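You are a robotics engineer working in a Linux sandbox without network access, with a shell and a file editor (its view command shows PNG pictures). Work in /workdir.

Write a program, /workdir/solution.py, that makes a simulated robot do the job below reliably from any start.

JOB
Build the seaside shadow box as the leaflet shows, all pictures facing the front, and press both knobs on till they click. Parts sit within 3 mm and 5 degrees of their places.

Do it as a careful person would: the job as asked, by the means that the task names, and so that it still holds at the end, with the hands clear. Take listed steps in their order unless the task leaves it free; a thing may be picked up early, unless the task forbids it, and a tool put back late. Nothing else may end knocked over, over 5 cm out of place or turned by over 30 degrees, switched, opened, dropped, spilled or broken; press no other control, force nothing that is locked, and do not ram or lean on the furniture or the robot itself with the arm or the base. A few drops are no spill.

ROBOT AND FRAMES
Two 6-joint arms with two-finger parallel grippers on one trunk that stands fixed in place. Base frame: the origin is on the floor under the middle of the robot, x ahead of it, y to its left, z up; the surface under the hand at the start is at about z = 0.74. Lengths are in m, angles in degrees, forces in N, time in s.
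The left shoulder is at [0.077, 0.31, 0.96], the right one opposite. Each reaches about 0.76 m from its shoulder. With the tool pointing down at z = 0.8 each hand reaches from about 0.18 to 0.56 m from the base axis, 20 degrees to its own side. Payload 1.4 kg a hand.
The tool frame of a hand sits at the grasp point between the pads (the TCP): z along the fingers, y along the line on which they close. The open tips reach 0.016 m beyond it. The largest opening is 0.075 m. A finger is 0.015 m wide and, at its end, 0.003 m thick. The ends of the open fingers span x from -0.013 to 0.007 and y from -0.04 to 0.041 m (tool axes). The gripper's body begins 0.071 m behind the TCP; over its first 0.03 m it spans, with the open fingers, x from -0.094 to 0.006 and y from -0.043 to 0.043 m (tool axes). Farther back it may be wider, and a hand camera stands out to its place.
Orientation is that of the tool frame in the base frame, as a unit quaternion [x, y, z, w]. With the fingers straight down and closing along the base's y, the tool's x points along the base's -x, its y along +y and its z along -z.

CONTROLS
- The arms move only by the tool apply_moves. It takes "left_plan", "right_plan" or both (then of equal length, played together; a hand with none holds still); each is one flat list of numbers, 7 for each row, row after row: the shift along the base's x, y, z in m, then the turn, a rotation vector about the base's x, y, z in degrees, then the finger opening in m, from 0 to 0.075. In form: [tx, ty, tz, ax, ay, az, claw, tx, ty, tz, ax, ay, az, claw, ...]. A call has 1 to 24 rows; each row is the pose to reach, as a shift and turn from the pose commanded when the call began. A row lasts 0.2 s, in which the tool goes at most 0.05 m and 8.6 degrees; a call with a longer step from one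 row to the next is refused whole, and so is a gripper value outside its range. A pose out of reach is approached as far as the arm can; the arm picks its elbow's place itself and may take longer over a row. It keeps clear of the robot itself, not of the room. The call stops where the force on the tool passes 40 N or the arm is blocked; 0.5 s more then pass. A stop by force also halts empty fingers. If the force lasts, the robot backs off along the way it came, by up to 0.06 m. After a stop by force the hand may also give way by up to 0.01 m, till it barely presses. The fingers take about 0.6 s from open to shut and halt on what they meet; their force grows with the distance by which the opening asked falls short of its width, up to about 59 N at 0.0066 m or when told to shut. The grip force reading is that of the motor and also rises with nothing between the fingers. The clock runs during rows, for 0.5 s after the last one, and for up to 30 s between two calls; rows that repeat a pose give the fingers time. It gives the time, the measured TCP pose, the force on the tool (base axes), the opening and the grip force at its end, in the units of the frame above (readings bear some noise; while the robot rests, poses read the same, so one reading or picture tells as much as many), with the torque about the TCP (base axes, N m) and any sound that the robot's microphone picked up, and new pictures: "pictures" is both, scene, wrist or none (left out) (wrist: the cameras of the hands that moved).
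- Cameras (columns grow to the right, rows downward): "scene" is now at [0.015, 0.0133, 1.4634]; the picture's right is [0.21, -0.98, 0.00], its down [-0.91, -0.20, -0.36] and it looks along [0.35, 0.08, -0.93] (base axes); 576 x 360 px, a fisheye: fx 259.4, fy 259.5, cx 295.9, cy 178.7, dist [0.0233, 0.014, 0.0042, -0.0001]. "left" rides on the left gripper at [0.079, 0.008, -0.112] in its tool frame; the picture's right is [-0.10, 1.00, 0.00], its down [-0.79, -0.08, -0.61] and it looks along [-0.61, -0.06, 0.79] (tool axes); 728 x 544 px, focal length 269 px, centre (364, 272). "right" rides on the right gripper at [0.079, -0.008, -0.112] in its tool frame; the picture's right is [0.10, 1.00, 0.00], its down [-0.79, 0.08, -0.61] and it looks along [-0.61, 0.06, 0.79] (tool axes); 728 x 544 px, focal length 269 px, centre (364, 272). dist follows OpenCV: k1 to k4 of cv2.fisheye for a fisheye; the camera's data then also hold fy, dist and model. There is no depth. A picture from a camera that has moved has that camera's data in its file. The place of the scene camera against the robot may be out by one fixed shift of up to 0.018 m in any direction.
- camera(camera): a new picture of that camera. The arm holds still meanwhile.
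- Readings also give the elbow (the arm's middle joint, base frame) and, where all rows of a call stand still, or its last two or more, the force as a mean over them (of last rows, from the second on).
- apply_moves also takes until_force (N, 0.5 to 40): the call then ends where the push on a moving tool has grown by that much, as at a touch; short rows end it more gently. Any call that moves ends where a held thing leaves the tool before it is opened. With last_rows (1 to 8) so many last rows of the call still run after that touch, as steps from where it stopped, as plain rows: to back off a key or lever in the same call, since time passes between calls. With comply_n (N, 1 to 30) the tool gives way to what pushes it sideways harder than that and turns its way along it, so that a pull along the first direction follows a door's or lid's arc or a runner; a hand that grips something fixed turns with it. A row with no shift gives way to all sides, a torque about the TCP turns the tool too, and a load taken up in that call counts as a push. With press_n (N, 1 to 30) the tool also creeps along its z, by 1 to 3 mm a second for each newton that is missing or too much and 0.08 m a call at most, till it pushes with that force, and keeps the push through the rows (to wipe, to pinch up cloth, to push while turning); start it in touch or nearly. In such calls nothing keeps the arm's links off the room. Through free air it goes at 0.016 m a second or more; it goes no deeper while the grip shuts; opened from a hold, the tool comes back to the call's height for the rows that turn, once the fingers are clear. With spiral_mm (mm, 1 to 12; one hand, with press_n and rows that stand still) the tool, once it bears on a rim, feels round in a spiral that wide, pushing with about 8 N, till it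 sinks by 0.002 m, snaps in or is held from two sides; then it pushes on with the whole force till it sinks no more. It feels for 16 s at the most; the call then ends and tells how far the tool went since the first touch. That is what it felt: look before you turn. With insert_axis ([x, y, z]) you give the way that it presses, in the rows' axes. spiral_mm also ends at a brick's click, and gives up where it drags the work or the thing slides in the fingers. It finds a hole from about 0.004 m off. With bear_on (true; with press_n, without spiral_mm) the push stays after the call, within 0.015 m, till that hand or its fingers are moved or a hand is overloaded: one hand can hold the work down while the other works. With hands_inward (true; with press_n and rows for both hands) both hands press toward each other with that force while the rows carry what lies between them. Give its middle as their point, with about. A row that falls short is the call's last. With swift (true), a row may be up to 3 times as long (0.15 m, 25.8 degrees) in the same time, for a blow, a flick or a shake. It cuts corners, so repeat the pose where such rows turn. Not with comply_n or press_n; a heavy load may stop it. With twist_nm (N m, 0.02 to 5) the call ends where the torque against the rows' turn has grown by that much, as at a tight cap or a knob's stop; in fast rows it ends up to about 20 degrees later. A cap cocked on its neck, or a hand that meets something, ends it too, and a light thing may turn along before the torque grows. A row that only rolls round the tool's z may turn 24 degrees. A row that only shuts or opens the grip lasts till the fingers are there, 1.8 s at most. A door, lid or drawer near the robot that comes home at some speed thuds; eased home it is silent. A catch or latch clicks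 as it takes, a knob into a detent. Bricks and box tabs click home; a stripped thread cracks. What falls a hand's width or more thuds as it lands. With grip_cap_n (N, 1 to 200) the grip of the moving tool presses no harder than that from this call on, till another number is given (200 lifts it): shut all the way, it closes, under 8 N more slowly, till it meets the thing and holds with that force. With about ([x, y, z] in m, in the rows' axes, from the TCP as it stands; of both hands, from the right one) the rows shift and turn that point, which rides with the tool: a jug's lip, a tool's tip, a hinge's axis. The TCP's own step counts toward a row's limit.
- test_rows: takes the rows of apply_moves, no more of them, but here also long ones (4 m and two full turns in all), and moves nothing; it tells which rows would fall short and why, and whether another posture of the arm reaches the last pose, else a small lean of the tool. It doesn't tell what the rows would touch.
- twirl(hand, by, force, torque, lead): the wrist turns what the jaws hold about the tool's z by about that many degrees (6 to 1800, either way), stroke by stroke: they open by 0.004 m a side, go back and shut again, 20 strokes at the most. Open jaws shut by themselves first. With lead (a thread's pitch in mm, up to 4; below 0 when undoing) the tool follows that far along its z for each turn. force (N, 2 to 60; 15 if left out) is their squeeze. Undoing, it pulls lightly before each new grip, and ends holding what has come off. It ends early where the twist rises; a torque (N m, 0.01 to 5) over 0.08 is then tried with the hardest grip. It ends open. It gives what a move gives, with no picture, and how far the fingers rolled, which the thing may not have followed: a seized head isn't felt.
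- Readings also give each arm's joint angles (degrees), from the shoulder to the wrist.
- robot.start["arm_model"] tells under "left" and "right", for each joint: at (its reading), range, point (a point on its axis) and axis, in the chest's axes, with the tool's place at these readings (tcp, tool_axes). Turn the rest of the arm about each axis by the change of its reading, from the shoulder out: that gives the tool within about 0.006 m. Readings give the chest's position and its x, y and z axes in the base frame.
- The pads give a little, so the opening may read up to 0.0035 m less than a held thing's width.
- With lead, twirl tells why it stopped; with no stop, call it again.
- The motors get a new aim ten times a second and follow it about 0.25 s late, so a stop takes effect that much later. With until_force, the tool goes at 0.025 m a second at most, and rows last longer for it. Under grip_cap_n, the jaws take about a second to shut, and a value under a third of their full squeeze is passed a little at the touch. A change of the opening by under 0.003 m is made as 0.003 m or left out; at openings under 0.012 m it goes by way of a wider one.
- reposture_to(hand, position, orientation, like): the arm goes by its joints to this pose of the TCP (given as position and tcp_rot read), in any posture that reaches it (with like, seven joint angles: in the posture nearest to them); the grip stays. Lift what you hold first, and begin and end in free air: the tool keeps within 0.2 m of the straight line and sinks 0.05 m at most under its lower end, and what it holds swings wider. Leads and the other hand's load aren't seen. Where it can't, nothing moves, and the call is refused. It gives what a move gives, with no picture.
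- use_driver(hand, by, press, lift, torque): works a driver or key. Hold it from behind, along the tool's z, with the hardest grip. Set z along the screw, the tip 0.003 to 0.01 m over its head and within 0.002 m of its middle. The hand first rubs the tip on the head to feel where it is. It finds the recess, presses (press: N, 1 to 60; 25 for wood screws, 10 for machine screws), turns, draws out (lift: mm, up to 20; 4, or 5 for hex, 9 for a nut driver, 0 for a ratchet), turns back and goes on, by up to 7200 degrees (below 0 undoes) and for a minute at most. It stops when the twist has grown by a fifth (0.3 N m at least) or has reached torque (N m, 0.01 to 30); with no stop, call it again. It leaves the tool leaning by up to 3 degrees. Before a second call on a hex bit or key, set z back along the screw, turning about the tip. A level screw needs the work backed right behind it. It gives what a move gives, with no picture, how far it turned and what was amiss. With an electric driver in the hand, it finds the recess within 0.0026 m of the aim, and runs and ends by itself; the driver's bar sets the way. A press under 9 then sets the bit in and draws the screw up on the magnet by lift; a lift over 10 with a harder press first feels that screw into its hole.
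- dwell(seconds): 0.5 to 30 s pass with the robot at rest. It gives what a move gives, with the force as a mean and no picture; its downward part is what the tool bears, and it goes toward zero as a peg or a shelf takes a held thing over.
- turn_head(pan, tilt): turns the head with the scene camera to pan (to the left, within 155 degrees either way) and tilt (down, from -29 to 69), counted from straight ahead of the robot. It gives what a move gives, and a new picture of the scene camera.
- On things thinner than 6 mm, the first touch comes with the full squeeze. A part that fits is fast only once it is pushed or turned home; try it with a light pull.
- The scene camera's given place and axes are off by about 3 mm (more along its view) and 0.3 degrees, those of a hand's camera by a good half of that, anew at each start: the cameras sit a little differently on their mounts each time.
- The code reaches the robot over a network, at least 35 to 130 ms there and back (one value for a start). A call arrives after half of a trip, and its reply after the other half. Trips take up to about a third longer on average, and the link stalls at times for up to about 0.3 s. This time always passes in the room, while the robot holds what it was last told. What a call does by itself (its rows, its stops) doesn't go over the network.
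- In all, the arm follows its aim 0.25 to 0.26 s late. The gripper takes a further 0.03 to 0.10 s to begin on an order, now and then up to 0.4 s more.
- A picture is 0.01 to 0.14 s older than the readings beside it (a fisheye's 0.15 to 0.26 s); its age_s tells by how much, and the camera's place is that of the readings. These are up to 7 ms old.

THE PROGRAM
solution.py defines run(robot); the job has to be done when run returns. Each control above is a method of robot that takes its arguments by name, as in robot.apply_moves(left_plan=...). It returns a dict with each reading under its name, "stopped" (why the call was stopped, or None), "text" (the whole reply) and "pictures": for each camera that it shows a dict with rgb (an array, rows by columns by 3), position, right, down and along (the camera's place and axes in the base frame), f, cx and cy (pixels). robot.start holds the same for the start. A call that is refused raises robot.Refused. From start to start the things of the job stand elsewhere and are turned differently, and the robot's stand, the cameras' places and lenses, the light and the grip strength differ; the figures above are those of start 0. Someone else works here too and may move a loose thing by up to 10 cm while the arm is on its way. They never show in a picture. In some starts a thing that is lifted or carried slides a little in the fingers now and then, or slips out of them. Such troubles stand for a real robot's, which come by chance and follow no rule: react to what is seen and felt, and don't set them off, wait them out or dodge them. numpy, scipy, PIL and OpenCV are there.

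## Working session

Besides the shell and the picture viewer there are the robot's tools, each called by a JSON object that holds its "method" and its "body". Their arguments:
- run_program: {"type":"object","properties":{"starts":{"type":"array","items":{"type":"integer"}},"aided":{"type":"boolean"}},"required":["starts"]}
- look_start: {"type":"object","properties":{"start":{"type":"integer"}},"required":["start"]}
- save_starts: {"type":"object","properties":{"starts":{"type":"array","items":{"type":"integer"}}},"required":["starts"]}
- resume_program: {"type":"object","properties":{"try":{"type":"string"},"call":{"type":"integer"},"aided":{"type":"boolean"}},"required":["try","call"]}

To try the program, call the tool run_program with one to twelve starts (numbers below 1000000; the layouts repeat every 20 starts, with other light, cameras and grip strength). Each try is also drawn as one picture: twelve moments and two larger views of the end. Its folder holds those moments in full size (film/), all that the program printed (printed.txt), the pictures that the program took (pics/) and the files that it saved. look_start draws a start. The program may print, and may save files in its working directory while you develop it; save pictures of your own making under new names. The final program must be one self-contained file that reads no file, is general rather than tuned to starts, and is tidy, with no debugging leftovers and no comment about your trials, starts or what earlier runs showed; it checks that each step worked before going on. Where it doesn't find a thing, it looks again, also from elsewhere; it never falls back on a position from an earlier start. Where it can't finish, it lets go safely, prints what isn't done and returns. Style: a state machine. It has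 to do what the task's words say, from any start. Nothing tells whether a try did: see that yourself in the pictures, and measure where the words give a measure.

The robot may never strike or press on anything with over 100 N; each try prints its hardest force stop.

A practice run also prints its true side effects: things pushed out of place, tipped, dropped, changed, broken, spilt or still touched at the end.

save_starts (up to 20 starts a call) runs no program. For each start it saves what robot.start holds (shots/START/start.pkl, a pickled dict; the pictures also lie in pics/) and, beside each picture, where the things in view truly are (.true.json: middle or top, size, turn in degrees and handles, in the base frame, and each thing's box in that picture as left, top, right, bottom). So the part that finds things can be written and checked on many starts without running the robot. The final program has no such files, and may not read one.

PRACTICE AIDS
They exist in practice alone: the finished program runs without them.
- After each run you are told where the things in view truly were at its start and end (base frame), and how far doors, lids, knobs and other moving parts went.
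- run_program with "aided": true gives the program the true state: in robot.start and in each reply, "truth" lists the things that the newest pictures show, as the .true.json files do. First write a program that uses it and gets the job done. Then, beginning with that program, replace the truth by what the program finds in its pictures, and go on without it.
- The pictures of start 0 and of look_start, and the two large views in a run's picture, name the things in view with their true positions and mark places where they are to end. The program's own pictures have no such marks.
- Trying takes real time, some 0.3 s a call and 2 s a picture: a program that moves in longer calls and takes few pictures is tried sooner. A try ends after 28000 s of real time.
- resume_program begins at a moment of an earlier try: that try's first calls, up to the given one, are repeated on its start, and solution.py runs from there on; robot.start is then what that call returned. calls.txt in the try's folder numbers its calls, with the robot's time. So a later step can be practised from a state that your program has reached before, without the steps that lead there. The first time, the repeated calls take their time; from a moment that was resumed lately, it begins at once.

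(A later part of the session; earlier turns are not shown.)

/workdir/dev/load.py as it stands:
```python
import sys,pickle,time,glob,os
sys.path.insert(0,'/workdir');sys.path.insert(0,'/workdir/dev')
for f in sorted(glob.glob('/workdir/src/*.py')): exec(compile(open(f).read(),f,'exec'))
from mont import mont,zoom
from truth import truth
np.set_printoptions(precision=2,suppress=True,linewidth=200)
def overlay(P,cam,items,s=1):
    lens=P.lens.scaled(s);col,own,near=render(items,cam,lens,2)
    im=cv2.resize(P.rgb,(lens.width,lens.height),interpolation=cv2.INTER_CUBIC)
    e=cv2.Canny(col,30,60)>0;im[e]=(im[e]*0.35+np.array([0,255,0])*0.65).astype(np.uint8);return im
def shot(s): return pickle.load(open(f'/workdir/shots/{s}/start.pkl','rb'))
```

```bash
cd /workdir && cat dev/lk.py; cat dev/mock.py; cat dev/sh.py; cat build.sh; ls runs | tail; cut -c1-220 runs/012_start0/log.txt | head -150
```

```text
"""usage: lk.py RUN LOOK[,LOOK..] [crop x0,y0,x1,y1] : picture beside overlay after refit"""
exec(open('/workdir/dev/load.py').read())
import json
from PIL import Image
_d=open('/workdir/dev/dbg.py').read()
exec(_d[_d.index('def f3'):_d.index('TNAME')]);exec(_d[_d.index('def unsnap'):_d.index('def wrap_method')])
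class R0:
    def __init__(s,start): s.start=start
def open_run(run):
    d=glob.glob(f'/workdir/runs/*{run}')[-1];S=pickle.load(open(d+'/snaps.pkl','rb'))
    st=dict(S['start']);st['pictures']={c:json.load(open(f'{d}/pics/000_{c}.json')) for c in('left','right')}
    S['files']={}
    for f in glob.glob(d+'/pics/*.json'):
        if 'true' in f: continue
        c=json.load(open(f));S['files'][f[:-5]+'.png']=np.array(c['position'])
    return Job(R0(st)),S
def get_view(job,S,n):
    s=S['looks'][n];unsnap(job,s);side,c=list(s['shot'].items())[0]
    fs=sorted(f for f,p in S['files'].items() if f.endswith(side+'.png') and np.abs(p-c['position']).max()<2e-4) or [min((f for f in S['files'] if f.endswith(side+'.png')),key=lambda f:np.abs(S['files'][f]-c['position']).max())]
    c=dict(c,rgb=np.array(Image.open(fs[0]).convert('RGB')))
    main=[[t for t in job.belief.things if t.name==m][0] for m in s['main']]
    if side=='scene': return View(job.belief,overhead_picture(c)[0],job.head),main
    return View(job.belief,hand_picture(c),job.arms[side].camera,job.hands),main
if __name__=='__main__':
    job,S=open_run(sys.argv[1]);rows=[]
    box=[int(x) for x in sys.argv[3].split(',')] if len(sys.argv)>3 else [200,130,530,420]
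    for n in map(int,sys.argv[2].split(',')):
        v,main=get_view(job,S,n);m=job.study(v,main);print(n,[(t.name,m[t].count,round(m[t].share,2)) for t in main])
        k=min(3,760/(box[2]-box[0]));o=overlay(v.picture,v.camera.pose(),[t.item() for t in {*job.kit.things(),*main}]+v.screens(),k)
        raw=cv2.resize(v.picture.rgb,o.shape[1::-1],interpolation=cv2.INTER_CUBIC);sl=np.s_[int(box[1]*k):int(box[3]*k),int(box[0]*k):int(box[2]*k)]
        rows.append(np.hstack([raw[sl],o[sl]]))
    Image.fromarray(np.vstack(rows)).save('/workdir/v/a.png')
"""Kinematic stand-in robot for catching plain errors: usage mock.py START"""
import sys,os;os.makedirs('/tmp/mock',exist_ok=True);os.chdir('/tmp/mock')
exec(open('/workdir/dev/pl.py').read().split("if __name__")[0])
exec(compile(open('/workdir/dev/dbg.py').read(),'dbg.py','exec'))
class Mock:
    Refused=RuntimeError
    def __init__(s,n):
        s.start=shot(n);s.kit,s.arms,_=setup(n);rng=np.random.default_rng(n);s.held={};s.rep=dict(s.start)
        for k,a in s.arms.items():
            a.note(s.start);a.joints.offsets=rng.normal(0,1,6)*[.3,.4,.4,2,2,3];a.joints.advance(np.zeros(6));a.cmd=a.joints.reading
    def reply(s):
        r=dict(s.rep);r.update(stopped=None,text='',pictures={})
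        for k,a in s.arms.items():
            q=a.joints.angles;r[k+'_position']=a.cmd[:3,3];r[k+'_tcp_rot']=Rotation.from_matrix(a.cmd[:3,:3]).as_quat();r[k+'_joint angles']=np.insert(q,2,0);r[k+'_width']=a.width
        return r
    def apply_moves(s,**k):
        for side,a in s.arms.items():
            if side+'_plan' not in k:continue
            P=np.reshape(k[side+'_plan'],(-1,7));assert len(P)<=24;d=np.diff(P,axis=0,prepend=P[:1]*0)
            assert np.linalg.norm(d[:,:3],axis=1).max()<0.05 and np.linalg.norm(d[:,3:6],axis=1).max()<8.6
            a.cmd=pose(a.cmd[:3,3]+P[-1,:3],rotation(np.radians(P[-1,3:6]))@a.cmd[:3,:3]);q,sp=a.chain.solve(a.cmd);a.joints.read(a.cmd)
            if sp<0:log('MOCK unreachable',sp)
            j=JOB[0];h=s.held.get(side)
            if P[-1,6]==0 and h is None:
                mover=STATES[-1]['state']=='drag';name=(j.mover if mover else j.todo[0]).name;t=[t for t in s.kit.things() if t.name==name][0]
                if 'knob' in name:t=min(s.kit.knobs,key=lambda t:gap(t.pose(),a.pose())[0])
                s.held[side]=(t,inverse(a.pose())@t.pose(),mover);a.width=a.opening_before-PICK_GAP
            elif P[-1,6]>0:
                a.width=a.opening_before=P[-1,6]
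                if h and not h[2]:h[0].parent=s.kit.box;h[0].local=j.seat
                s.held[side]=None
            elif h[2]:h[0].local=levelled(a.pose()@h[1])
            else:h[0].parent=a.tool;h[0].local=h[1]
        return s.reply()
    def draw(s,cam,lens,hands):
        im=render([t.item() for t in s.kit.things()]+hands,cam,lens)[0];return cv2.GaussianBlur(im,(0,0),0.5)
    def camera(s,camera):
        a=s.arms[camera];c=dict(s.start['pictures'][camera]);C=a.cmd@a.mount
        c.update(position=C[:3,3],right=C[:3,0],down=C[:3,1],along=C[:3,2]);c['rgb']=s.draw(a.camera.pose(),hand_picture(c).lens,[i for b in s.arms.values() for i in b.items()])
        return {'pictures':{camera:c},'text':''}
    def turn_head(s,pan,tilt):
        r=s.reply();c=dict(s.start['pictures']['scene']);P,C=overhead_picture(c);P.rgb=s.draw(shift(.005,-.008,.004)@C,P.lens,[]);globals()['overhead_picture']=lambda c:(Picture(P.rgb,P.lens),C)
        r['pictures']={'scene':c};return r
run(Mock(int(sys.argv[1])))
"""shares of things over logged looks, at true pose and displaced"""
exec(open('/workdir/dev/lk.py').read().split("if __name__")[0])
import collections
R=collections.defaultdict(list)
for run in sys.argv[1].split(','):
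    job,S=open_run(run)
    for n in range(0,len(S['looks']),2):
        v,main=get_view(job,S,n)
        if v.camera is job.head: continue
        m=job.study(v,main);st=job.belief.state()
        for t in main:
            k='part' if t in job.kit.parts else 'big'
            if m[t].count<20: continue
            R[k].append(m[t].share)
            for name,d in(('up8',shift(z=.008)),('y6',shift(y=.006)),('far',shift(.03,.02,0))):
                job.belief.restore(st);t.local=t.local@d;job.belief.fade(t,0,sigmas(.5,.5));R[k+name].append(job.study(v,main)[t].share)
            job.belief.restore(st)
for k,v in R.items():print(k,len(v),np.percentile(v,[0,5,25,50,75,95,100]))
#!/bin/bash
# usage: build.sh [extra dev files]
cd /workdir; cat src/*.py "$@" > solution.py; python3 -m py_compile solution.py && wc -l solution.py
009_start2
009_start3
010_start0
010_start2
011_start0
011_start2
012_start0
012_start1
012_start2
012_start3
   0    0 STATE survey surf 
   1    3   travel left (0.186 0.480 0.990) (-1.1 0.7 -1.8)(0.1 0.4 0.2) q (-55 -2 104 78 90 -0) off (0.0 0.0 0.0 0.0 0.0 0.0) w75.0
   3    7   travel right (0.186 -0.480 0.990) (0.6 2.8 -0.6)(0.7 -0.0 -0.1) q (-55 -2 104 78 91 -0) off (0.0 0.0 0.0 0.0 0.0 0.0) w75.0
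   4   10   seek cutout board True (0.379 0.251 0.740) -92 
   4   11   seek panel board True (0.383 -0.391 0.740) -91 err(-2 5 -1) y-0.2 t0/0
   4   12   seek box True (0.355 -0.109 0.740) 119 err(-2 8 -1) y-0.0 t0/0
   4   13   seek leaflet True (0.564 -0.135 0.740) -93 
   4   13   seek top frame True (0.303 -0.337 0.757) -39 err(-2 7 1) y-0.1 t7/8
   4   13   seek front knob True (0.464 -0.492 0.747) 0 err(1 5 -1) y13.0 t0/0
   4   13   seek back knob True (0.300 -0.477 0.747) 0 err(-1 4 -0) y-65.0 t0/0
   4   13 STATE calibrate surf 
   5   17   travel right (0.342 -0.378 0.957) (1.3 -0.8 1.4)(-0.4 -0.4 -0.0) q (-16 9 100 65 90 5) off (0.0 0.0 0.0 0.0 0.0 0.0) w75.0
   6   19   look#0 panel board 500:1.00 d23.1 (-2.2 -13.3 -5.9)(-3.5 0.8 1.5) err(5 4 -1) y-0.1 t0/0 
   6   19   fingers True (-0.2 -0.2 -1.4)(0.3 0.1 0.1)
   7   22   travel right (0.326 -0.134 0.957) (-2.6 0.9 -0.3)(-0.2 -0.6 -0.1) q (31 16 92 69 90 3) off (0.1 -1.5 0.9 -2.6 0.2 1.5) w75.0
   8   25   look#1 box 500:0.94 d3.0 (-6.2 5.1 1.5)(0.6 0.0 -0.0) err(10 3 -1) y0.0 t0/0 
   8   25   fingers True (-0.2 0.0 -1.3)(0.4 0.1 0.1)
  10   30   travel right (0.186 -0.480 0.990) (-0.9 0.2 -0.6)(0.3 -0.0 0.3) q (-55 -1 103 81 90 -1) off (0.2 -1.1 0.6 -3.3 0.2 1.6) w75.0
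  11   34   travel left (0.348 0.253 0.957) (1.8 0.1 2.4)(0.1 -0.5 -0.1) q (8 8 101 65 90 5) off (0.0 0.0 0.0 0.0 0.0 0.0) w75.0
  12   36   look#2 cutout board 500:0.99 d25.3 (17.2 1.3 4.9)(2.1 -3.4 6.1) err(1 6 -1) y1.1 t0/0 
  12   36   fingers True (-0.5 1.1 2.3)(0.5 -0.0 0.1)
  14   41   travel left (0.316 -0.084 0.956) (1.4 -0.3 1.4)(0.3 0.9 0.1) q (62 47 44 79 99 -14) off (0.1 1.2 -1.1 1.4 2.5 -5.6) w75.0
  15   42   look#3 box 500:0.93 d3.2 (-4.9 9.6 0.4)(0.4 1.0 0.1) err(4 7 -1) y0.8 t0/0 
  15   42   fingers True (-0.5 1.3 2.3)(0.6 -0.1 0.0)
  15   42 STATE pick surf x12 lean-15 yaw-0
  17   50   travel left (0.276 0.298 0.804) (-0.9 -0.2 0.0)(-0.1 0.7 -0.2) q (1 2 145 31 103 96) off (-0.4 1.0 -0.9 1.8 2.7 -6.2) w21.5
  18   51   look#4 cutout board 500:1.00 d5.0 (-4.4 -4.1 1.0)(0.2 -0.1 0.2) err(-3 9 -1) y1.3 t0/0 | surf 345:0.86 d3.8 (-4.0 -4.4 0.5)(-0.1 -0.1 0.2) err(-4 7 -1) y1.3 t0/0 
  19   52   settle 1 (3.2 3.0 0.3)(0.1 0.8 0.1) -> (-0.1 0.6 -0.7)(-0.4 0.2 0.0)
  20   53   glide (-0.3 -1.2 1.0)(-0.3 -0.2 -0.0) w21.5 F(-0.9 0.7 0.6) T(0.03 0.05 0.00)
  21   54   look#5 cutout board 500:0.95 d1.7 (-0.4 -0.5 -0.0)(0.1 -0.1 -0.0) err(-4 9 -1) y1.3 t0/0 | surf 455:0.76 d1.3 (-0.5 -0.5 -0.2)(-0.4 -0.1 0.0) err(-4 8 -1) y1.4 t1/0 
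  22   55   settle 1 (0.2 -2.2 -1.7)(0.0 -0.2 -0.0) -> (0.3 0.0 -0.3)(0.2 -0.1 0.0)
  23   57   jaws 3.2 (0.3 -1.3 -0.2)(0.2 -0.0 0.1) F(-0.9 0.2 1.0) T(-0.01 0.01 0.00)
  24   59   glide (-0.4 0.0 -0.8)(0.2 -0.0 -0.1) w3.2 F(-0.6 0.1 -1.5) T(-0.01 -0.02 0.00)
  25   61   look#6 cutout board 500:0.99 d2.7 (0.4 -0.2 0.6)(0.1 -0.1 -0.1) err(-3 9 -0) y1.3 t0/0 | surf 231:0.89 d0.9 (0.2 -0.3 0.1)(-0.9 0.0 0.2) err(-4 8 0) y1.6 t1/1 
  25   61 STATE carry surf in hand (-0.3 -0.2 0.4)(-1.0 -0.1 0.0)
  27   71   travel left (0.383 -0.078 0.904) (-3.7 -2.3 -1.7)(-0.0 -0.0 -0.3) q (49 53 43 67 84 -4) off (-0.3 1.1 -1.0 2.0 2.6 -6.0) w3.2
  28   72   look#7 box 500:0.94 d4.0 (-3.3 4.0 0.6)(0.3 0.4 -0.2) err(3 8 -1) y0.9 t0/0 | surf 233:0.77 d0.7 (0.1 0.0 -0.1)(0.1 0.0 -0.0) err(2 9 -0) y1.5 t0/1 
  28   72 STATE insert surf 
  30   76   settle 2 (-1.7 -5.2 -5.4)(-0.2 -0.4 -0.6) -> (1.1 -0.9 3.9)(0.1 -0.5 0.0)
  31   82   glide (-1.3 0.9 -2.7)(0.1 0.4 0.2) w3.2 F(-0.8 1.0 0.6) T(0.05 -0.01 0.03)
  34   88   settle 3 (-1.5 1.0 -4.8)(0.1 0.4 0.2) -> (0.8 -0.4 0.6)(-0.0 -0.0 0.0)
  35   89   look#8 box 500:0.79 d2.8 (-0.1 -0.2 -0.2)(-0.1 0.1 0.2) err(3 8 -1) y0.9 t0/0 | surf 250:0.87 d0.6 (-0.0 -0.0 -0.1)(0.0 0.1 0.0) err(2 9 -1) y0.8 t0/1 
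  35   89   settle 0 (0.2 0.3 -0.5)(0.0 -0.1 0.1) -> (0.2 0.3 -0.5)(0.0 -0.1 0.1)
  36   90    down (1.9 -0.3 6.6)(0.0 -0.5 -0.2) F(-2.5 3.3 1.0) T(-0.02 0.00 -0.04)
  37   92    down (-0.1 -0.3 2.8)(0.1 -0.1 0.0) F(1.9 -3.1 0.3) T(0.01 0.00 0.01)
  38   94    down (0.6 -0.8 -0.1)(0.1 -0.3 0.0) F(-1.0 1.9 1.5) T(-0.02 -0.04 -0.02)
  39   95   look#9 box 500:0.82 d3.2 (0.4 -0.2 -0.1)(-0.0 -0.0 -0.0) err(3 8 -1) y0.9 t0/0 | surf 245:0.69 d1.0 (-0.1 0.1 -0.0)(0.2 0.3 -0.1) err(2 9 -1) y1.0 t0/1 
  39   95   lower True (-0.5 -0.2 0.1)(0.2 0.1 0.1)
  39   95 STATE release surf 
  40   97   jaws 13.2 (1.4 0.3 1.0)(0.2 0.1 0.1) F(-2.4 2.5 0.8) T(-0.03 0.01 0.00)
  41  100   glide (0.5 0.0 2.2)(0.1 -0.1 -0.0) w13.2 F(-3.2 2.9 -1.3) T(-0.01 -0.01 0.00)
  42  102   look#10 box 500:0.94 d2.8 (-0.9 -0.1 0.4)(0.1 0.1 -0.0) err(3 8 -1) y0.8 t0/0 | surf 348:0.62 d2.7 (-1.2 -0.2 0.5)(-0.2 -0.1 -0.1) err(2 8 -1) y0.8 t0/0 
  42  103 STATE drag beach huts box (0.360 -0.109) 120 -> (0.360 -0.060) 45
  44  113   travel left (0.186 0.480 0.990) (-2.4 -0.7 -0.6)(0.0 0.3 0.2) q (-55 -3 105 75 87 6) off (-0.4 1.1 -1.1 2.3 2.8 -6.1) w13.2
  46  118   travel right (0.354 -0.205 0.878) (0.1 -1.8 -0.8)(-0.3 0.1 0.1) q (19 23 102 59 90 -12) off (1.1 -1.6 1.2 -3.2 0.0 1.6) w34.0
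  47  119   look#11 box 500:0.97 d3.1 (-2.6 0.7 1.4)(0.5 -0.1 0.0) err(3 8 -1) y0.9 t0/0 
  48  120   settle 1 (1.1 -4.7 0.9)(-0.2 0.6 0.2) -> (0.6 -1.2 1.2)(-0.1 -0.2 -0.1)
  49  122   glide (-1.7 0.0 -1.2)(-0.2 0.3 0.1) w34.0 F(-0.6 0.2 0.7) T(0.01 0.02 -0.02)
  50  123   look#12 box 500:0.97 d1.4 (-1.6 0.0 0.7)(0.2 0.0 -0.2) err(3 8 -0) y0.9 t0/0 
  51  124   settle 1 (-1.3 -1.1 -2.5)(-0.1 0.3 -0.2) -> (-0.5 -0.3 0.1)(0.1 -0.4 -0.0)
  52  125   jaws 15.8 (0.6 -0.3 0.9)(0.2 0.2 -0.1) F(-1.3 -0.5 0.0) T(0.10 0.00 0.02)
  53  132   glide (5.3 1.6 -2.5)(-0.1 -1.4 -1.4) w15.8 F(0.3 -0.6 0.6) T(0.21 -0.03 0.15)
  54  133   look#13 box 500:0.98 d11.1 (0.9 -1.0 0.9)(0.2 -0.2 0.8) err(2 7 0) y0.7 t0/0 
  55  141   glide (1.4 1.7 -2.1)(-0.4 -1.0 -1.1) w15.8 F(-1.4 -1.1 1.4) T(0.12 -0.12 0.07)
  56  143   look#14 box 500:0.98 d11.1 (0.2 -0.5 1.1)(0.5 -0.1 0.1) err(2 8 0) y1.2 t0/0 
  57  144   jaws 33.8 (-0.3 1.3 0.5)(-0.3 -0.1 0.7) F(-1.2 -1.1 0.9) T(0.03 0.03 0.02)
  58  146   glide (0.1 -0.1 1.3)(0.0 -0.2 -0.1) w33.8 F(1.1 1.6 -1.8) T(-0.01 0.03 0.03)
  59  148   look#15 box 500:0.94 d6.3 (0.0 0.5 0.0)(0.2 -0.1 0.2) err(3 8 -1) y1.3 t0/0 
  59  148 STATE pick beach huts x0 lean0 yaw180
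  61  152   travel right (0.186 -0.480 0.990) (-1.5 1.5 0.4)(-0.1 -0.7 0.0) q (-57 1 102 82 90 -2) off (1.6 -1.5 1.2 -3.5 0.2 1.9) w33.8
  63  157   travel left (0.273 0.165 0.824) (0.4 2.1 1.9)(0.4 -0.3 -0.3) q (41 12 130 36 87 -44) off (-0.5 1.1 -1.1 2.3 2.8 -6.1) w22.2
  64  159   look#16 cutout board 500:0.97 d4.2 (1.8 -1.1 0.6)(0.1 0.3 -0.1) err(-3 9 -1) y1.5 t0/0 | beach huts 215:0.56 d3.3 (1.7 -1.3 -0.1)(0.1 0.3 -0.1) err(-2 7 -1) y0.6 t0/0 
  64  159   settle 0 (1.6 1.1 1.9)(0.5 -0.1 -0.4) -> (1.6 1.1 1.9)(0.5 -0.1 -0.4)
  65  160   glide (-0.3 0.9 0.6)(0.5 -0.0 0.1) w22.2 F(0.3 -0.3 0.8) T(-0.02 0.05 -0.01)
  66  161   look#17 cutout board 500:0.95 d1.5 (0.5 -0.4 -0.3)(-0.0 0.0 0.0) err(-3 9 -1) y1.5 t0/0 | beach huts 267:0.32 d1.2 (0.5 -0.4 -0.3)(-0.0 0.0 0.0) err(-2 7 -1) y0.6 t0/0 
  69  163   settle 3 (-1.2 0.9 -1.7)(0.3 -0.1 -0.0) -> (-0.6 0.1 0.3)(-0.1 -0.4 0.2)
  70  164   jaws 3.2 (0.3 -0.3 0.7)(0.1 0.1 -0.3) F(-0.8 1.1 0.9) T(0.01 0.04 -0.01)
  71  166   glide (0.8 -0.1 -0.3)(0.0 -0.2 0.0) w3.2 F(0.0 0.6 -1.6) T(0.00 -0.01 -0.02)
  72  168   look#18 cutout board 500:0.97 d2.6 (-0.7 -0.1 0.9)(0.0 0.1 0.1) err(-4 9 -1) y1.6 t0/0 | beach huts 110:0.55 d1.1 (-0.3 -0.2 0.3)(-0.4 -0.0 0.0) err(-3 7 -0) y0.7 t0/0 
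  72  168 STATE carry beach huts in hand (0.7 0.1 -1.3)(0.4 -0.5 -0.0)
  74  176   travel left (0.345 -0.093 0.914) (-1.4 3.1 -1.5)(0.1 -0.4 -0.0) q (49 53 41 84 86 101) off (-0.6 1.0 -0.9 2.2 2.8 -6.1) w3.2
  75  178   look#19 box 500:0.91 d2.8 (-4.4 -0.9 -0.4)(-0.5 0.9 -0.2) err(2 8 -1) y1.3 t0/0 | beach huts 126:0.36 d0.7 (0.0 0.0 0.0)(0.0 -0.1 0.0) err(3 9 -1) y1.5 t1/1 
  75  178 STATE insert beach huts 
  76  179   settle 1 (-2.8 3.0 -5.2)(-0.4 0.5 -0.2) -> (-1.7 -1.3 3.4)(-0.6 -0.1 -0.0)
  77  184   glide (-0.6 0.4 -2.5)(0.2 0.0 -0.2) w3.2 F(0.6 0.5 1.1) T(0.01 0.07 -0.02)
  79  186   settle 2 (-0.6 0.6 -4.5)(0.2 0.0 -0.2) -> (-0.9 -0.5 0.6)(0.1 -0.4 -0.1)
  80  187   look#20 box 500:0.92 d3.1 (-0.4 1.2 -0.4)(-0.2 0.1 0.1) err(2 8 -1) y1.3 t0/0 | beach huts 135:0.13 d0.7 (0.0 0.0 0.0)(0.0 -0.0 0.0) err(3 9 -1) y1.3 t0/1 BAD:panel board 500:0.22
  88  199   settle 8 (-0.5 0.0 -0.9)(-0.2 -0.3 0.0) -> (-0.4 -0.8 0.8)(0.6 -0.6 0.2)
  89  200    down (0.5 0.5 7.9)(-0.6 0.6 0.0) F(-0.8 1.8 1.4) T(-0.02 0.02 -0.03)
  90  201    down (1.1 -1.3 6.3)(-1.0 0.6 0.0) F(1.3 -0.4 1.2) T(0.06 0.04 -0.04)
  91  202    down (1.0 -0.7 4.5)(-1.0 0.1 0.6) F(0.1 -1.0 0.6) T(0.00 0.08 -0.02)
  92  204    down (1.4 -0.9 2.1)(-1.0 0.4 0.2) F(-0.5 -0.3 1.2) T(0.05 -0.02 0.02)
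  93  205    down (1.7 -1.3 0.3)(-1.1 0.4 0.3) F(-0.2 0.3 2.5) T(0.09 -0.06 0.00)
  94  206   look#21 box 500:0.91 d4.0 (0.5 -0.3 -0.3)(-0.1 0.1 0.1) err(2 8 -1) y1.4 t0/0 | beach huts 127:0.20 d1.0 (0.0 -0.0 0.0)(-0.0 -0.0 0.0) err(3 9 -1) y1.6 t1/1 BAD:panel board 500:0.16
  94  206   lower True (0.7 -0.3 0.3)(-1.0 0.4 0.2)
  94  206 STATE release beach huts 
  95  208   jaws 13.2 (0.1 -0.8 -0.2)(0.1 0.2 0.0) F(0.4 -0.3 1.1) T(0.06 0.00 0.03)
  96  211   glide (0.0 -1.2 -1.6)(-0.0 -0.1 0.1) w13.2 F(-4.1 5.5 -3.1) T(-0.01 -0.04 0.00)
  97  212   look#22 box 500:0.91 d2.2 (-0.5 0.3 -0.1)(-0.1 0.2 -0.1) err(2 8 -1) y1.4 t0/0 | beach huts 141:0.68 d2.4 (-0.7 0.3 -0.1)(0.3 -0.3 -0.1) err(2 8 -2) y1.3 t1/0 
  97  212 STATE pick boat x0 lean0 yaw180
  99  217   travel left (0.326 0.164 0.841) (0.1 -0.3 0.2)(0.5 -0.3 -0.2) q (35 18 117 43 87 -50) off (-0.6 1.0 -1.0 2.3 3.2 -6.0) w22.2
 100  218   look#23 cutout board 500:0.98 d3.3 (-3.0 1.3 2.0)(0.4 0.6 0.1) err(-4 10 -1) y1.6 t0/0 | boat 145:0.51 d2.7 (-2.7 1.6 0.6)(0.4 0.6 0.1) err(-3 9 -0) y1.8 t0/0 
 100  218   settle 0 (-2.8 1.0 0.7)(0.8 0.2 -0.1) -> (-2.8 1.0 0.7)(0.8 0.2 -0.1)
 101  220   glide (1.8 1.7 0.9)(0.2 0.1 0.1) w22.2 F(-0.8 -0.6 1.7) T(0.00 0.02 -0.01)
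 102  221   look#24 cutout board 500:0.96 d1.7 (-0.7 -0.3 -0.8)(0.0 0.1 0.0) err(-4 10 -1) y1.6 t0/0 | boat 164:0.61 d1.3 (-0.6 -0.3 -1.0)(0.0 0.1 0.0) err(-3 9 -0) y1.8 t0/0 
 103  222   settle 1 (0.1 1.8 -2.1)(0.1 0.1 0.0) -> (-0.0 0.2 0.9)(-0.1 0.2 0.1)
 104  225   jaws 3.0 (-0.1 0.1 0.3)(-0.2 -0.1 -0.0) F(0.1 -0.3 1.6) T(-0.01 -0.03 0.00)
 105  228   glide (1.9 1.4 0.5)(0.2 -0.2 0.1) w3.0 F(-0.4 0.0 -0.5) T(-0.02 0.01 -0.01)
 106  229   look#25 cutout board 500:0.98 d2.4 (0.4 -0.3 0.7)(-0.0 0.0 -0.1) err(-4 10 -1) y1.6 t0/0 | boat 63:0.65 d0.9 (0.1 -0.2 0.2)(-0.5 -0.0 -0.0) err(-3 8 -1) y1.7 t0/0 
 106  229 STATE carry boat in hand (0.0 0.2 -1.4)(0.5 0.3 0.0)
 108  239   travel left (0.396 -0.039 0.919) (2.2 -1.1 -0.3)(-0.1 -0.4 0.2) q (41 52 43 84 87 92) off (-0.6 1.0 -0.9 2.3 2.9 -6.0) w3.0
 109  241   look#26 box 500:0.85 d2.7 (-2.1 -0.1 -0.2)(-0.3 0.5 -0.1) err(2 8 -1) y1.4 t0/0 | boat 63:0.73 d0.6 (0.0 -0.0 0.0)(-0.0 -0.1 -0.0) err(1 10 -0) y1.4 t0/1 
 109  241 STATE insert boat 
 109  241   settle 0 (2.0 -1.5 -4.9)(-0.3 0.1 -0.1) -> (2.0 -1.5 -4.9)(-0.3 0.1 -0.1)
 110  246   glide (0.5 -0.9 -0.3)(0.2 -0.3 0.2) w3.0 F(-0.3 0.0 1.2) T(0.01 0.01 0.00)
 110  246   settle 0 (0.8 -0.7 -2.3)(0.2 -0.3 0.2) -> (0.8 -0.7 -2.3)(0.2 -0.3 0.2)
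 111  247   look#27 box 500:0.87 d2.2 (1.5 0.6 -0.3)(-0.3 0.2 0.1) err(2 8 -1) y1.4 t0/0 | boat 65:0.95 d0.5 (0.0 0.1 0.0)(0.2 -0.1 0.0) err(1 9 -1) y1.2 t0/1 BAD:beach huts 421:0.16
 119  257   settle 8 (2.9 -0.6 -3.3)(-0.4 -0.1 0.2) -> (0.0 -0.5 3.6)(0.1 0.4 -0.2)
 120  258    down (0.2 -0.9 6.1)(-0.4 -0.4 0.3) F(-0.1 0.6 1.9) T(0.01 0.04 0.00)
 121  259    down (0.0 -0.4 1.6)(-0.2 -0.5 0.2) F(-0.8 -0.3 0.7) T(0.00 0.02 0.02)
 122  260    down (0.6 -0.4 -0.3)(-0.2 -0.5 -0.1) F(-2.2 1.4 2.7) T(0.07 -0.02 0.06)
 123  261   look#28 box 500:0.87 d3.0 (-0.2 0.2 -0.1)(-0.1 0.1 -0.0) err(1 8 -1) y1.3 t0/0 | boat 57:0.90 d0.8 (-0.1 0.3 -0.0)(0.6 -0.1 0.1) err(1 10 -2) y1.4 t1/0 BAD:beach huts 434:0.17
 123  261   lower True (0.1 0.3 0.0)(0.5 -0.5 0.1)
 123  261 STATE release boat 
 124  263   jaws 13.0 (-0.5 -0.6 0.2)(0.0 -0.1 -0.0) F(-0.8 0.7 1.1) T(0.03 0.02 0.02)
 125  265   glide (-1.5 -1.0 -0.4)(0.2 -0.1 -0.0) w13.0 F(-0.2 0.5 0.4) T(-0.02 -0.01 0.02)
 126  267   look#29 box 500:0.86 d2.2 (0.3 -0.1 -0.2)(0.0 0.1 0.1) err(1 9 -0) y1.3 t0/0 | boat 108:0.83 d2.6 (0.3 -0.1 -0.4)(-0.0 0.2 -0.0) err(1 10 -1) y1.2 t0/0 
 126  267 STATE pick wave x0 lean0 yaw-0
 128  271   travel left (0.327 0.315 0.815) (0.8 -3.5 3.2)(-0.1 -0.5 0.2) q (-12 12 132 33 86 83) off (-0.5 1.0 -0.9 2.4 3.1 -5.9) w22.0
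 129  272   look#30 cutout board 500:0.92 d3.7 (-4.9 -2.1 -0.4)(-0.1 0.3 -0.1) err(-6 11 -1) y1.8 t0/0 | wave 500:0.91 d3.1 (-5.0 -2.0 -0.0)(-0.1 0.3 -0.1) err(-8 10 -0) y1.8 t0/0 
 130  273   settle 1 (5.8 -3.1 3.0)(-0.0 -0.9 0.0) -> (0.9 -1.3 0.4)(-0.4 -0.0 0.1)
 131  274   glide (-1.9 -0.7 0.2)(-0.3 -0.1 0.1) w22.0 F(0.5 -0.8 1.7) T(0.03 0.00 -0.01)
 132  275   look#31 cutout board 500:0.92 d1.8 (-1.4 -0.5 -0.2)(0.0 0.0 0.1) err(-6 11 -1) y1.8 t0/0 | wave 500:0.77 d1.4 (-1.3 -0.7 -0.1)(-0.0 0.0 0.2) err(-8 10 -0) y1.8 t0/0 
 134  277   settle 2 (-0.3 -1.5 -2.0)(-0.2 -0.3 0.2) -> (-0.4 -0.2 0.1)(-0.3 -0.3 0.3)
 135  280   jaws 3.5 (-0.1 -1.3 0.2)(0.2 -0.1 -0.0) F(0.2 -0.3 0.0) T(-0.02 -0.02 0.02)
 136  282   glide (-0.6 1.4 -0.7)(0.2 0.1 0.1) w3.5 F(-0.3 0.7 -1.9) T(-0.07 -0.03 0.00)
 137  283   look#32 cutout board 500:0.94 d2.5 (0.0 -0.2 0.5)(0.1 0.0 0.0) err(-7 11 -1) y0.8 t0/0 | wave 402:0.96 d1.1 (-0.2 -0.2 0.2)(-0.6 0.1 -0.1) err(-8 10 -1) y1.5 t1/0 
 137  283 STATE carry wave in hand (0.4 -0.2 -0.5)(-0.6 -0.3 0.1)
 141  306   travel left (0.353 -0.056 0.907) (0.4 0.2 -0.9)(0.0 -0.3 -0.4) q (56 48 52 78 88 -71) off (-0.5 0.8 -0.7 2.3 2.7 -5.7) w3.5
 142  308   look#33 box 500:0.86 d3.4 (-2.7 -1.1 0.2)(-0.2 0.1 -0.1) err(0 9 -0) y1.5 t0/0 | wave 349:0.88 d0.7 (-0.0 0.1 -0.1)(0.2 0.0 -0.0) err(0 9 -0) y1.0 t1/1 
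 142  308 STATE insert wave 
 142  308   settle 0 (1.6 0.6 -4.7)(0.4 -0.4 -0.5) -> (1.6 0.6 -4.7)(0.4 -0.4 -0.5)
 143  314   glide (0.3 0.6 -0.5)(0.3 -0.2 -0.3) w3.5 F(-0.5 0.8 -0.2) T(0.04 0.01 0.03)
 143  314   settle 0 (0.4 0.7 -2.5)(0.3 -0.2 -0.3) -> (0.4 0.7 -2.5)(0.3 -0.2 -0.3)
 144  315   look#34 box 500:0.75 d4.0 (-0.9 0.4 -0.4)(-0.0 0.0 -0.0) err(0 9 -0) y1.5 t0/0 | wave 381:0.70 d0.5 (-0.0 0.0 -0.1)(0.0 0.1 0.0) err(-1 10 -0) y1.7 t0/1 BAD:beach huts 108:0.40
 147  319   settle 3 (-0.1 0.1 -3.7)(0.3 -0.2 -0.3) -> (0.3 -0.5 0.8)(0.3 0.4 -0.2)
 148  321    down (-0.2 0.1 7.9)(0.5 0.4 0.1) F(-1.7 0.9 1.4) T(-0.05 0.02 0.01)
 149  322    down (1.6 -0.2 6.6)(0.7 0.1 0.2) F(-0.1 -0.2 0.7) T(0.00 0.00 0.04)
 150  324    down (1.2 0.1 3.1)(0.9 0.1 -0.2) F(-2.5 1.9 0.6) T(0.00 -0.02 0.05)
 151  326    down (1.5 0.3 0.2)(1.1 0.2 0.2) F(-1.2 3.1 2.7) T(-0.06 -0.01 0.00)
```

```bash
cd /workdir && cut -c1-200 runs/012_start0/log.txt | tail -n +176 | grep -v "settle\|glide" | head -30; for i in 1 2 3; do echo == $i; grep "STATE\|TROUBLE\|END\|TEXT" runs/012_start$i/log.txt | cut -c1-160 | tail -8; done
```

```text
 175  378    down (1.0 -0.7 10.6)(0.8 -0.3 -0.3) F(-0.8 0.3 -0.4) T(0.05 -0.01 -0.04)
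 176  379    down (1.1 -0.9 7.3)(0.9 -0.3 -0.3) F(-2.1 1.8 0.2) T(0.05 0.03 0.03)
 177  380    down (0.9 -1.0 7.2)(0.9 -0.3 -0.3) F(-0.8 0.9 1.3) T(0.06 0.05 0.00)
 178  382    down (0.6 -0.5 3.8)(1.0 -0.2 -0.4) F(-0.8 2.0 2.3) T(0.05 0.01 0.02)
 179  383    down (0.4 -0.7 3.7)(1.0 -0.2 -0.3) F(-0.4 0.6 2.9) T(0.02 0.02 -0.02)
 180  385    down (0.7 -0.9 3.6)(0.9 -0.2 -0.3) F(-0.8 1.7 3.9) T(0.06 0.04 0.03)
 181  386    down (0.1 -0.7 3.6)(0.0 0.4 -0.1) F(1.5 -1.4 3.4) T(0.08 0.09 -0.01)
 182  387   look#42 box 500:0.91 d3.3 (-1.1 -0.0 -0.1)(-0.1 0.1 -0.0) err(-0 9 -0) y1.5 t0/0 | pier 191:0.39 d1.1 (0.0 0.0 0.0)(0.0 -0.0 0.0) err(0 9 3) y1.6 t0/1 BAD:panel board 500:0.18
 182  387   lower False (0.6 -0.1 3.6)(0.2 0.4 0.1)
 186  393   look#43 box 500:0.95 d1.4 (0.3 0.6 -0.0)(0.0 0.0 -0.0) err(-0 9 -0) y1.5 t0/0 | pier 185:0.39 d1.1 (-0.0 -0.0 0.0)(-0.0 -0.0 0.0) err(0 9 3) y1.8 t0/0 BAD:panel board 500:0.15
 189  397    down (0.1 -0.5 10.4)(-0.3 0.5 -0.1) F(1.0 -1.8 1.7) T(0.02 0.06 0.00)
 190  399    down (0.1 -0.4 10.1)(-0.3 0.5 -0.0) F(0.1 1.6 2.6) T(0.05 0.01 -0.05)
 191  400    down (0.2 -0.6 9.5)(-0.3 0.5 -0.0) F(0.5 0.4 3.2) T(0.02 0.03 0.00)
 192  401    down (0.4 -0.8 3.5)(-0.2 0.4 -0.0) F(0.5 -0.2 4.1) T(0.08 0.04 -0.03)
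 193  403    down (0.1 -0.9 3.4)(-0.2 0.4 -0.0) F(1.4 0.4 3.0) T(0.06 0.00 -0.02)
 194  405    down (0.3 -0.8 3.0)(-0.2 0.4 -0.0) F(-2.4 3.2 3.3) T(0.01 0.01 0.00)
 195  407    down (0.1 -0.8 3.1)(-0.2 0.4 -0.0) F(-1.0 2.9 4.2) T(0.06 0.05 0.01)
 196  408   look#44 box 500:0.91 d3.2 (-1.2 -0.0 -0.5)(-0.0 -0.0 -0.1) err(-1 8 -0) y1.5 t0/0 | pier 188:0.41 d1.4 (-0.3 0.7 0.0)(1.2 0.2 0.3) err(-0 9 3) y1.9 t1/0 
 196  408   lower False (0.3 0.6 3.5)(1.1 0.7 0.4)
 200  414   look#45 box 500:0.93 d1.5 (0.9 0.1 0.3)(0.0 0.1 0.1) err(-0 9 -0) y1.5 t0/0 | pier 188:0.38 d1.2 (-0.0 -0.0 0.0)(-0.0 -0.0 -0.0) err(0 9 3) y1.5 t0/2 
 208  425    down (0.4 -1.1 10.6)(0.1 -0.4 -0.2) F(0.7 0.7 3.2) T(0.05 -0.01 0.04)
 209  426    down (-0.9 -0.8 10.5)(0.3 -0.0 -0.0) F(1.0 0.2 3.0) T(0.08 0.00 -0.01)
 210  427    down (0.5 -0.2 3.8)(0.5 -0.1 -0.0) F(-0.3 -1.3 3.4) T(0.06 0.03 -0.02)
 211  428    down (-0.1 0.0 3.7)(0.5 0.0 0.1) F(0.4 2.9 2.9) T(0.05 -0.01 0.03)
 212  430    down (0.3 -0.1 3.4)(0.5 0.0 0.1) F(-0.7 2.0 4.9) T(0.13 0.04 0.01)
 213  431    down (0.3 0.0 3.3)(0.5 -0.1 -0.0) F(-2.2 3.5 4.6) T(0.06 -0.01 0.02)
 214  432   look#46 box 500:0.94 d3.4 (-0.7 0.1 -0.7)(-0.0 0.1 -0.1) err(-0 9 -0) y1.5 t0/0 | pier 193:0.43 d1.4 (-0.0 0.2 0.0)(0.4 -0.0 0.2) err(1 9 3) y1.8 t1/1 
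 214  432   lower False (0.3 0.7 3.9)(0.9 -0.0 0.2)
 219  439   look#47 box 500:0.95 d1.6 (0.3 -0.0 0.7)(-0.1 0.0 0.0) err(-0 9 -0) y1.5 t0/0 | pier 194:0.44 d1.2 (-0.1 -0.0 -0.0)(-0.1 0.0 0.1) err(1 9 3) y2.5 t1/2 
 223  445    down (1.3 -0.3 10.0)(-0.9 0.3 -0.2) F(-0.5 -0.2 1.9) T(0.04 0.00 0.05)
== 1
   0    0 STATE survey surf 
   4   13 STATE calibrate surf 
  15   43 STATE drag surf box (0.527 -0.141) -23 -> (0.440 -0.060) 0
  33   91 TROUBLE the box is not in sight
  33   91 STATE recover surf 
  33   91 END todo ['surf', 'beach huts', 'boat', 'wave', 'pier', 'lighthouse', 'big wheel', 'left side panel', 'right side panel', 'sky', 'pane', 'top frame', 
== 2
 197  307 STATE release wave 
 200  312 STATE pick pier x-12 lean0 yaw180
 217  334 STATE carry pier in hand (1.7 0.0 -0.4)(0.1 -1.0 -0.0)
 220  346 STATE insert pier 
 238  367 STATE release pier 
 241  372 TROUBLE the pier does not sit in its place
 241  372 STATE recover pier 
 241  372 END todo ['pier', 'lighthouse', 'big wheel', 'left side panel', 'right side panel', 'sky', 'pane', 'top frame', 'front knob', 'back knob']
== 3
   3   12 STATE calibrate surf 
  14   43 STATE pick surf x0 lean-30 yaw180
  25   62 STATE carry surf in hand (0.2 0.0 -0.1)(0.0 0.1 -0.0)
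  28   76 STATE insert surf 
  30   83    TEXT ['stopped in row 13 (left hand): the held thing left the tool; the commanded pose is now the measured one']
  30   83 TROUBLE the left arm was stopped: stopped in row 13 (left hand): the held thing left the tool; the commanded pose is now the measured one
  30   83 STATE recover surf 
  30   83 END todo ['surf', 'beach huts', 'boat', 'wave', 'pier', 'lighthouse', 'big wheel', 'left side panel', 'right side panel', 'sky', 'pane', 'top frame', 
```

```bash
cd /workdir && grep "look#3[789]\|look#4[01]" runs/012_start0/log.txt | cut -c1-250; python3 dev/lk.py 012_start0 39,41 250,170,470,400
```

```text
 158  338   look#37 cutout board 500:0.95 d2.5 (-4.8 -0.2 -0.6)(0.0 0.6 0.3) err(-7 11 -1) y0.8 t0/0 | pier 264:0.55 d2.8 (-4.7 -0.5 0.1)(0.0 0.6 0.3) err(-9 12 -1) y0.9 t0/0 
 161  341   look#38 cutout board 500:0.89 d1.3 (0.0 -0.2 -0.6)(-0.0 0.1 -0.1) err(-7 11 -1) y0.8 t0/0 | pier 354:0.32 d1.5 (0.1 -0.0 -0.5)(-0.0 0.1 -0.1) err(-9 12 -1) y0.9 t0/0 
 164  347   look#39 cutout board 500:0.94 d1.7 (0.4 0.0 0.7)(0.0 0.0 -0.1) err(-7 11 -1) y0.8 t0/0 | pier 167:0.43 d0.9 (-0.1 -0.0 0.1)(-0.0 -0.0 -0.0) err(-9 10 -1) y1.1 t0/0 
 168  365   look#40 box 500:0.94 d2.7 (-5.0 -0.1 1.2)(-0.2 0.9 -0.1) err(0 9 -0) y1.5 t0/0 | pier 188:0.29 d0.7 (0.1 0.0 0.0)(0.0 -0.0 0.0) err(0 10 3) y1.8 t0/1 
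 171  373   look#41 box 500:0.95 d2.7 (-0.6 0.7 -0.6)(-0.0 0.2 0.1) err(0 10 -0) y1.5 t0/0 | pier 149:0.25 d0.7 (0.0 0.0 -0.0)(0.0 -0.0 0.0) err(0 10 2) y1.7 t0/1 BAD:panel board 500:0.12
39 [('cutout board', 500, 0.94), ('pier', 190, 0.62)]
41 [('box', 500, 0.95), ('pier', 162, 0.58)]
```

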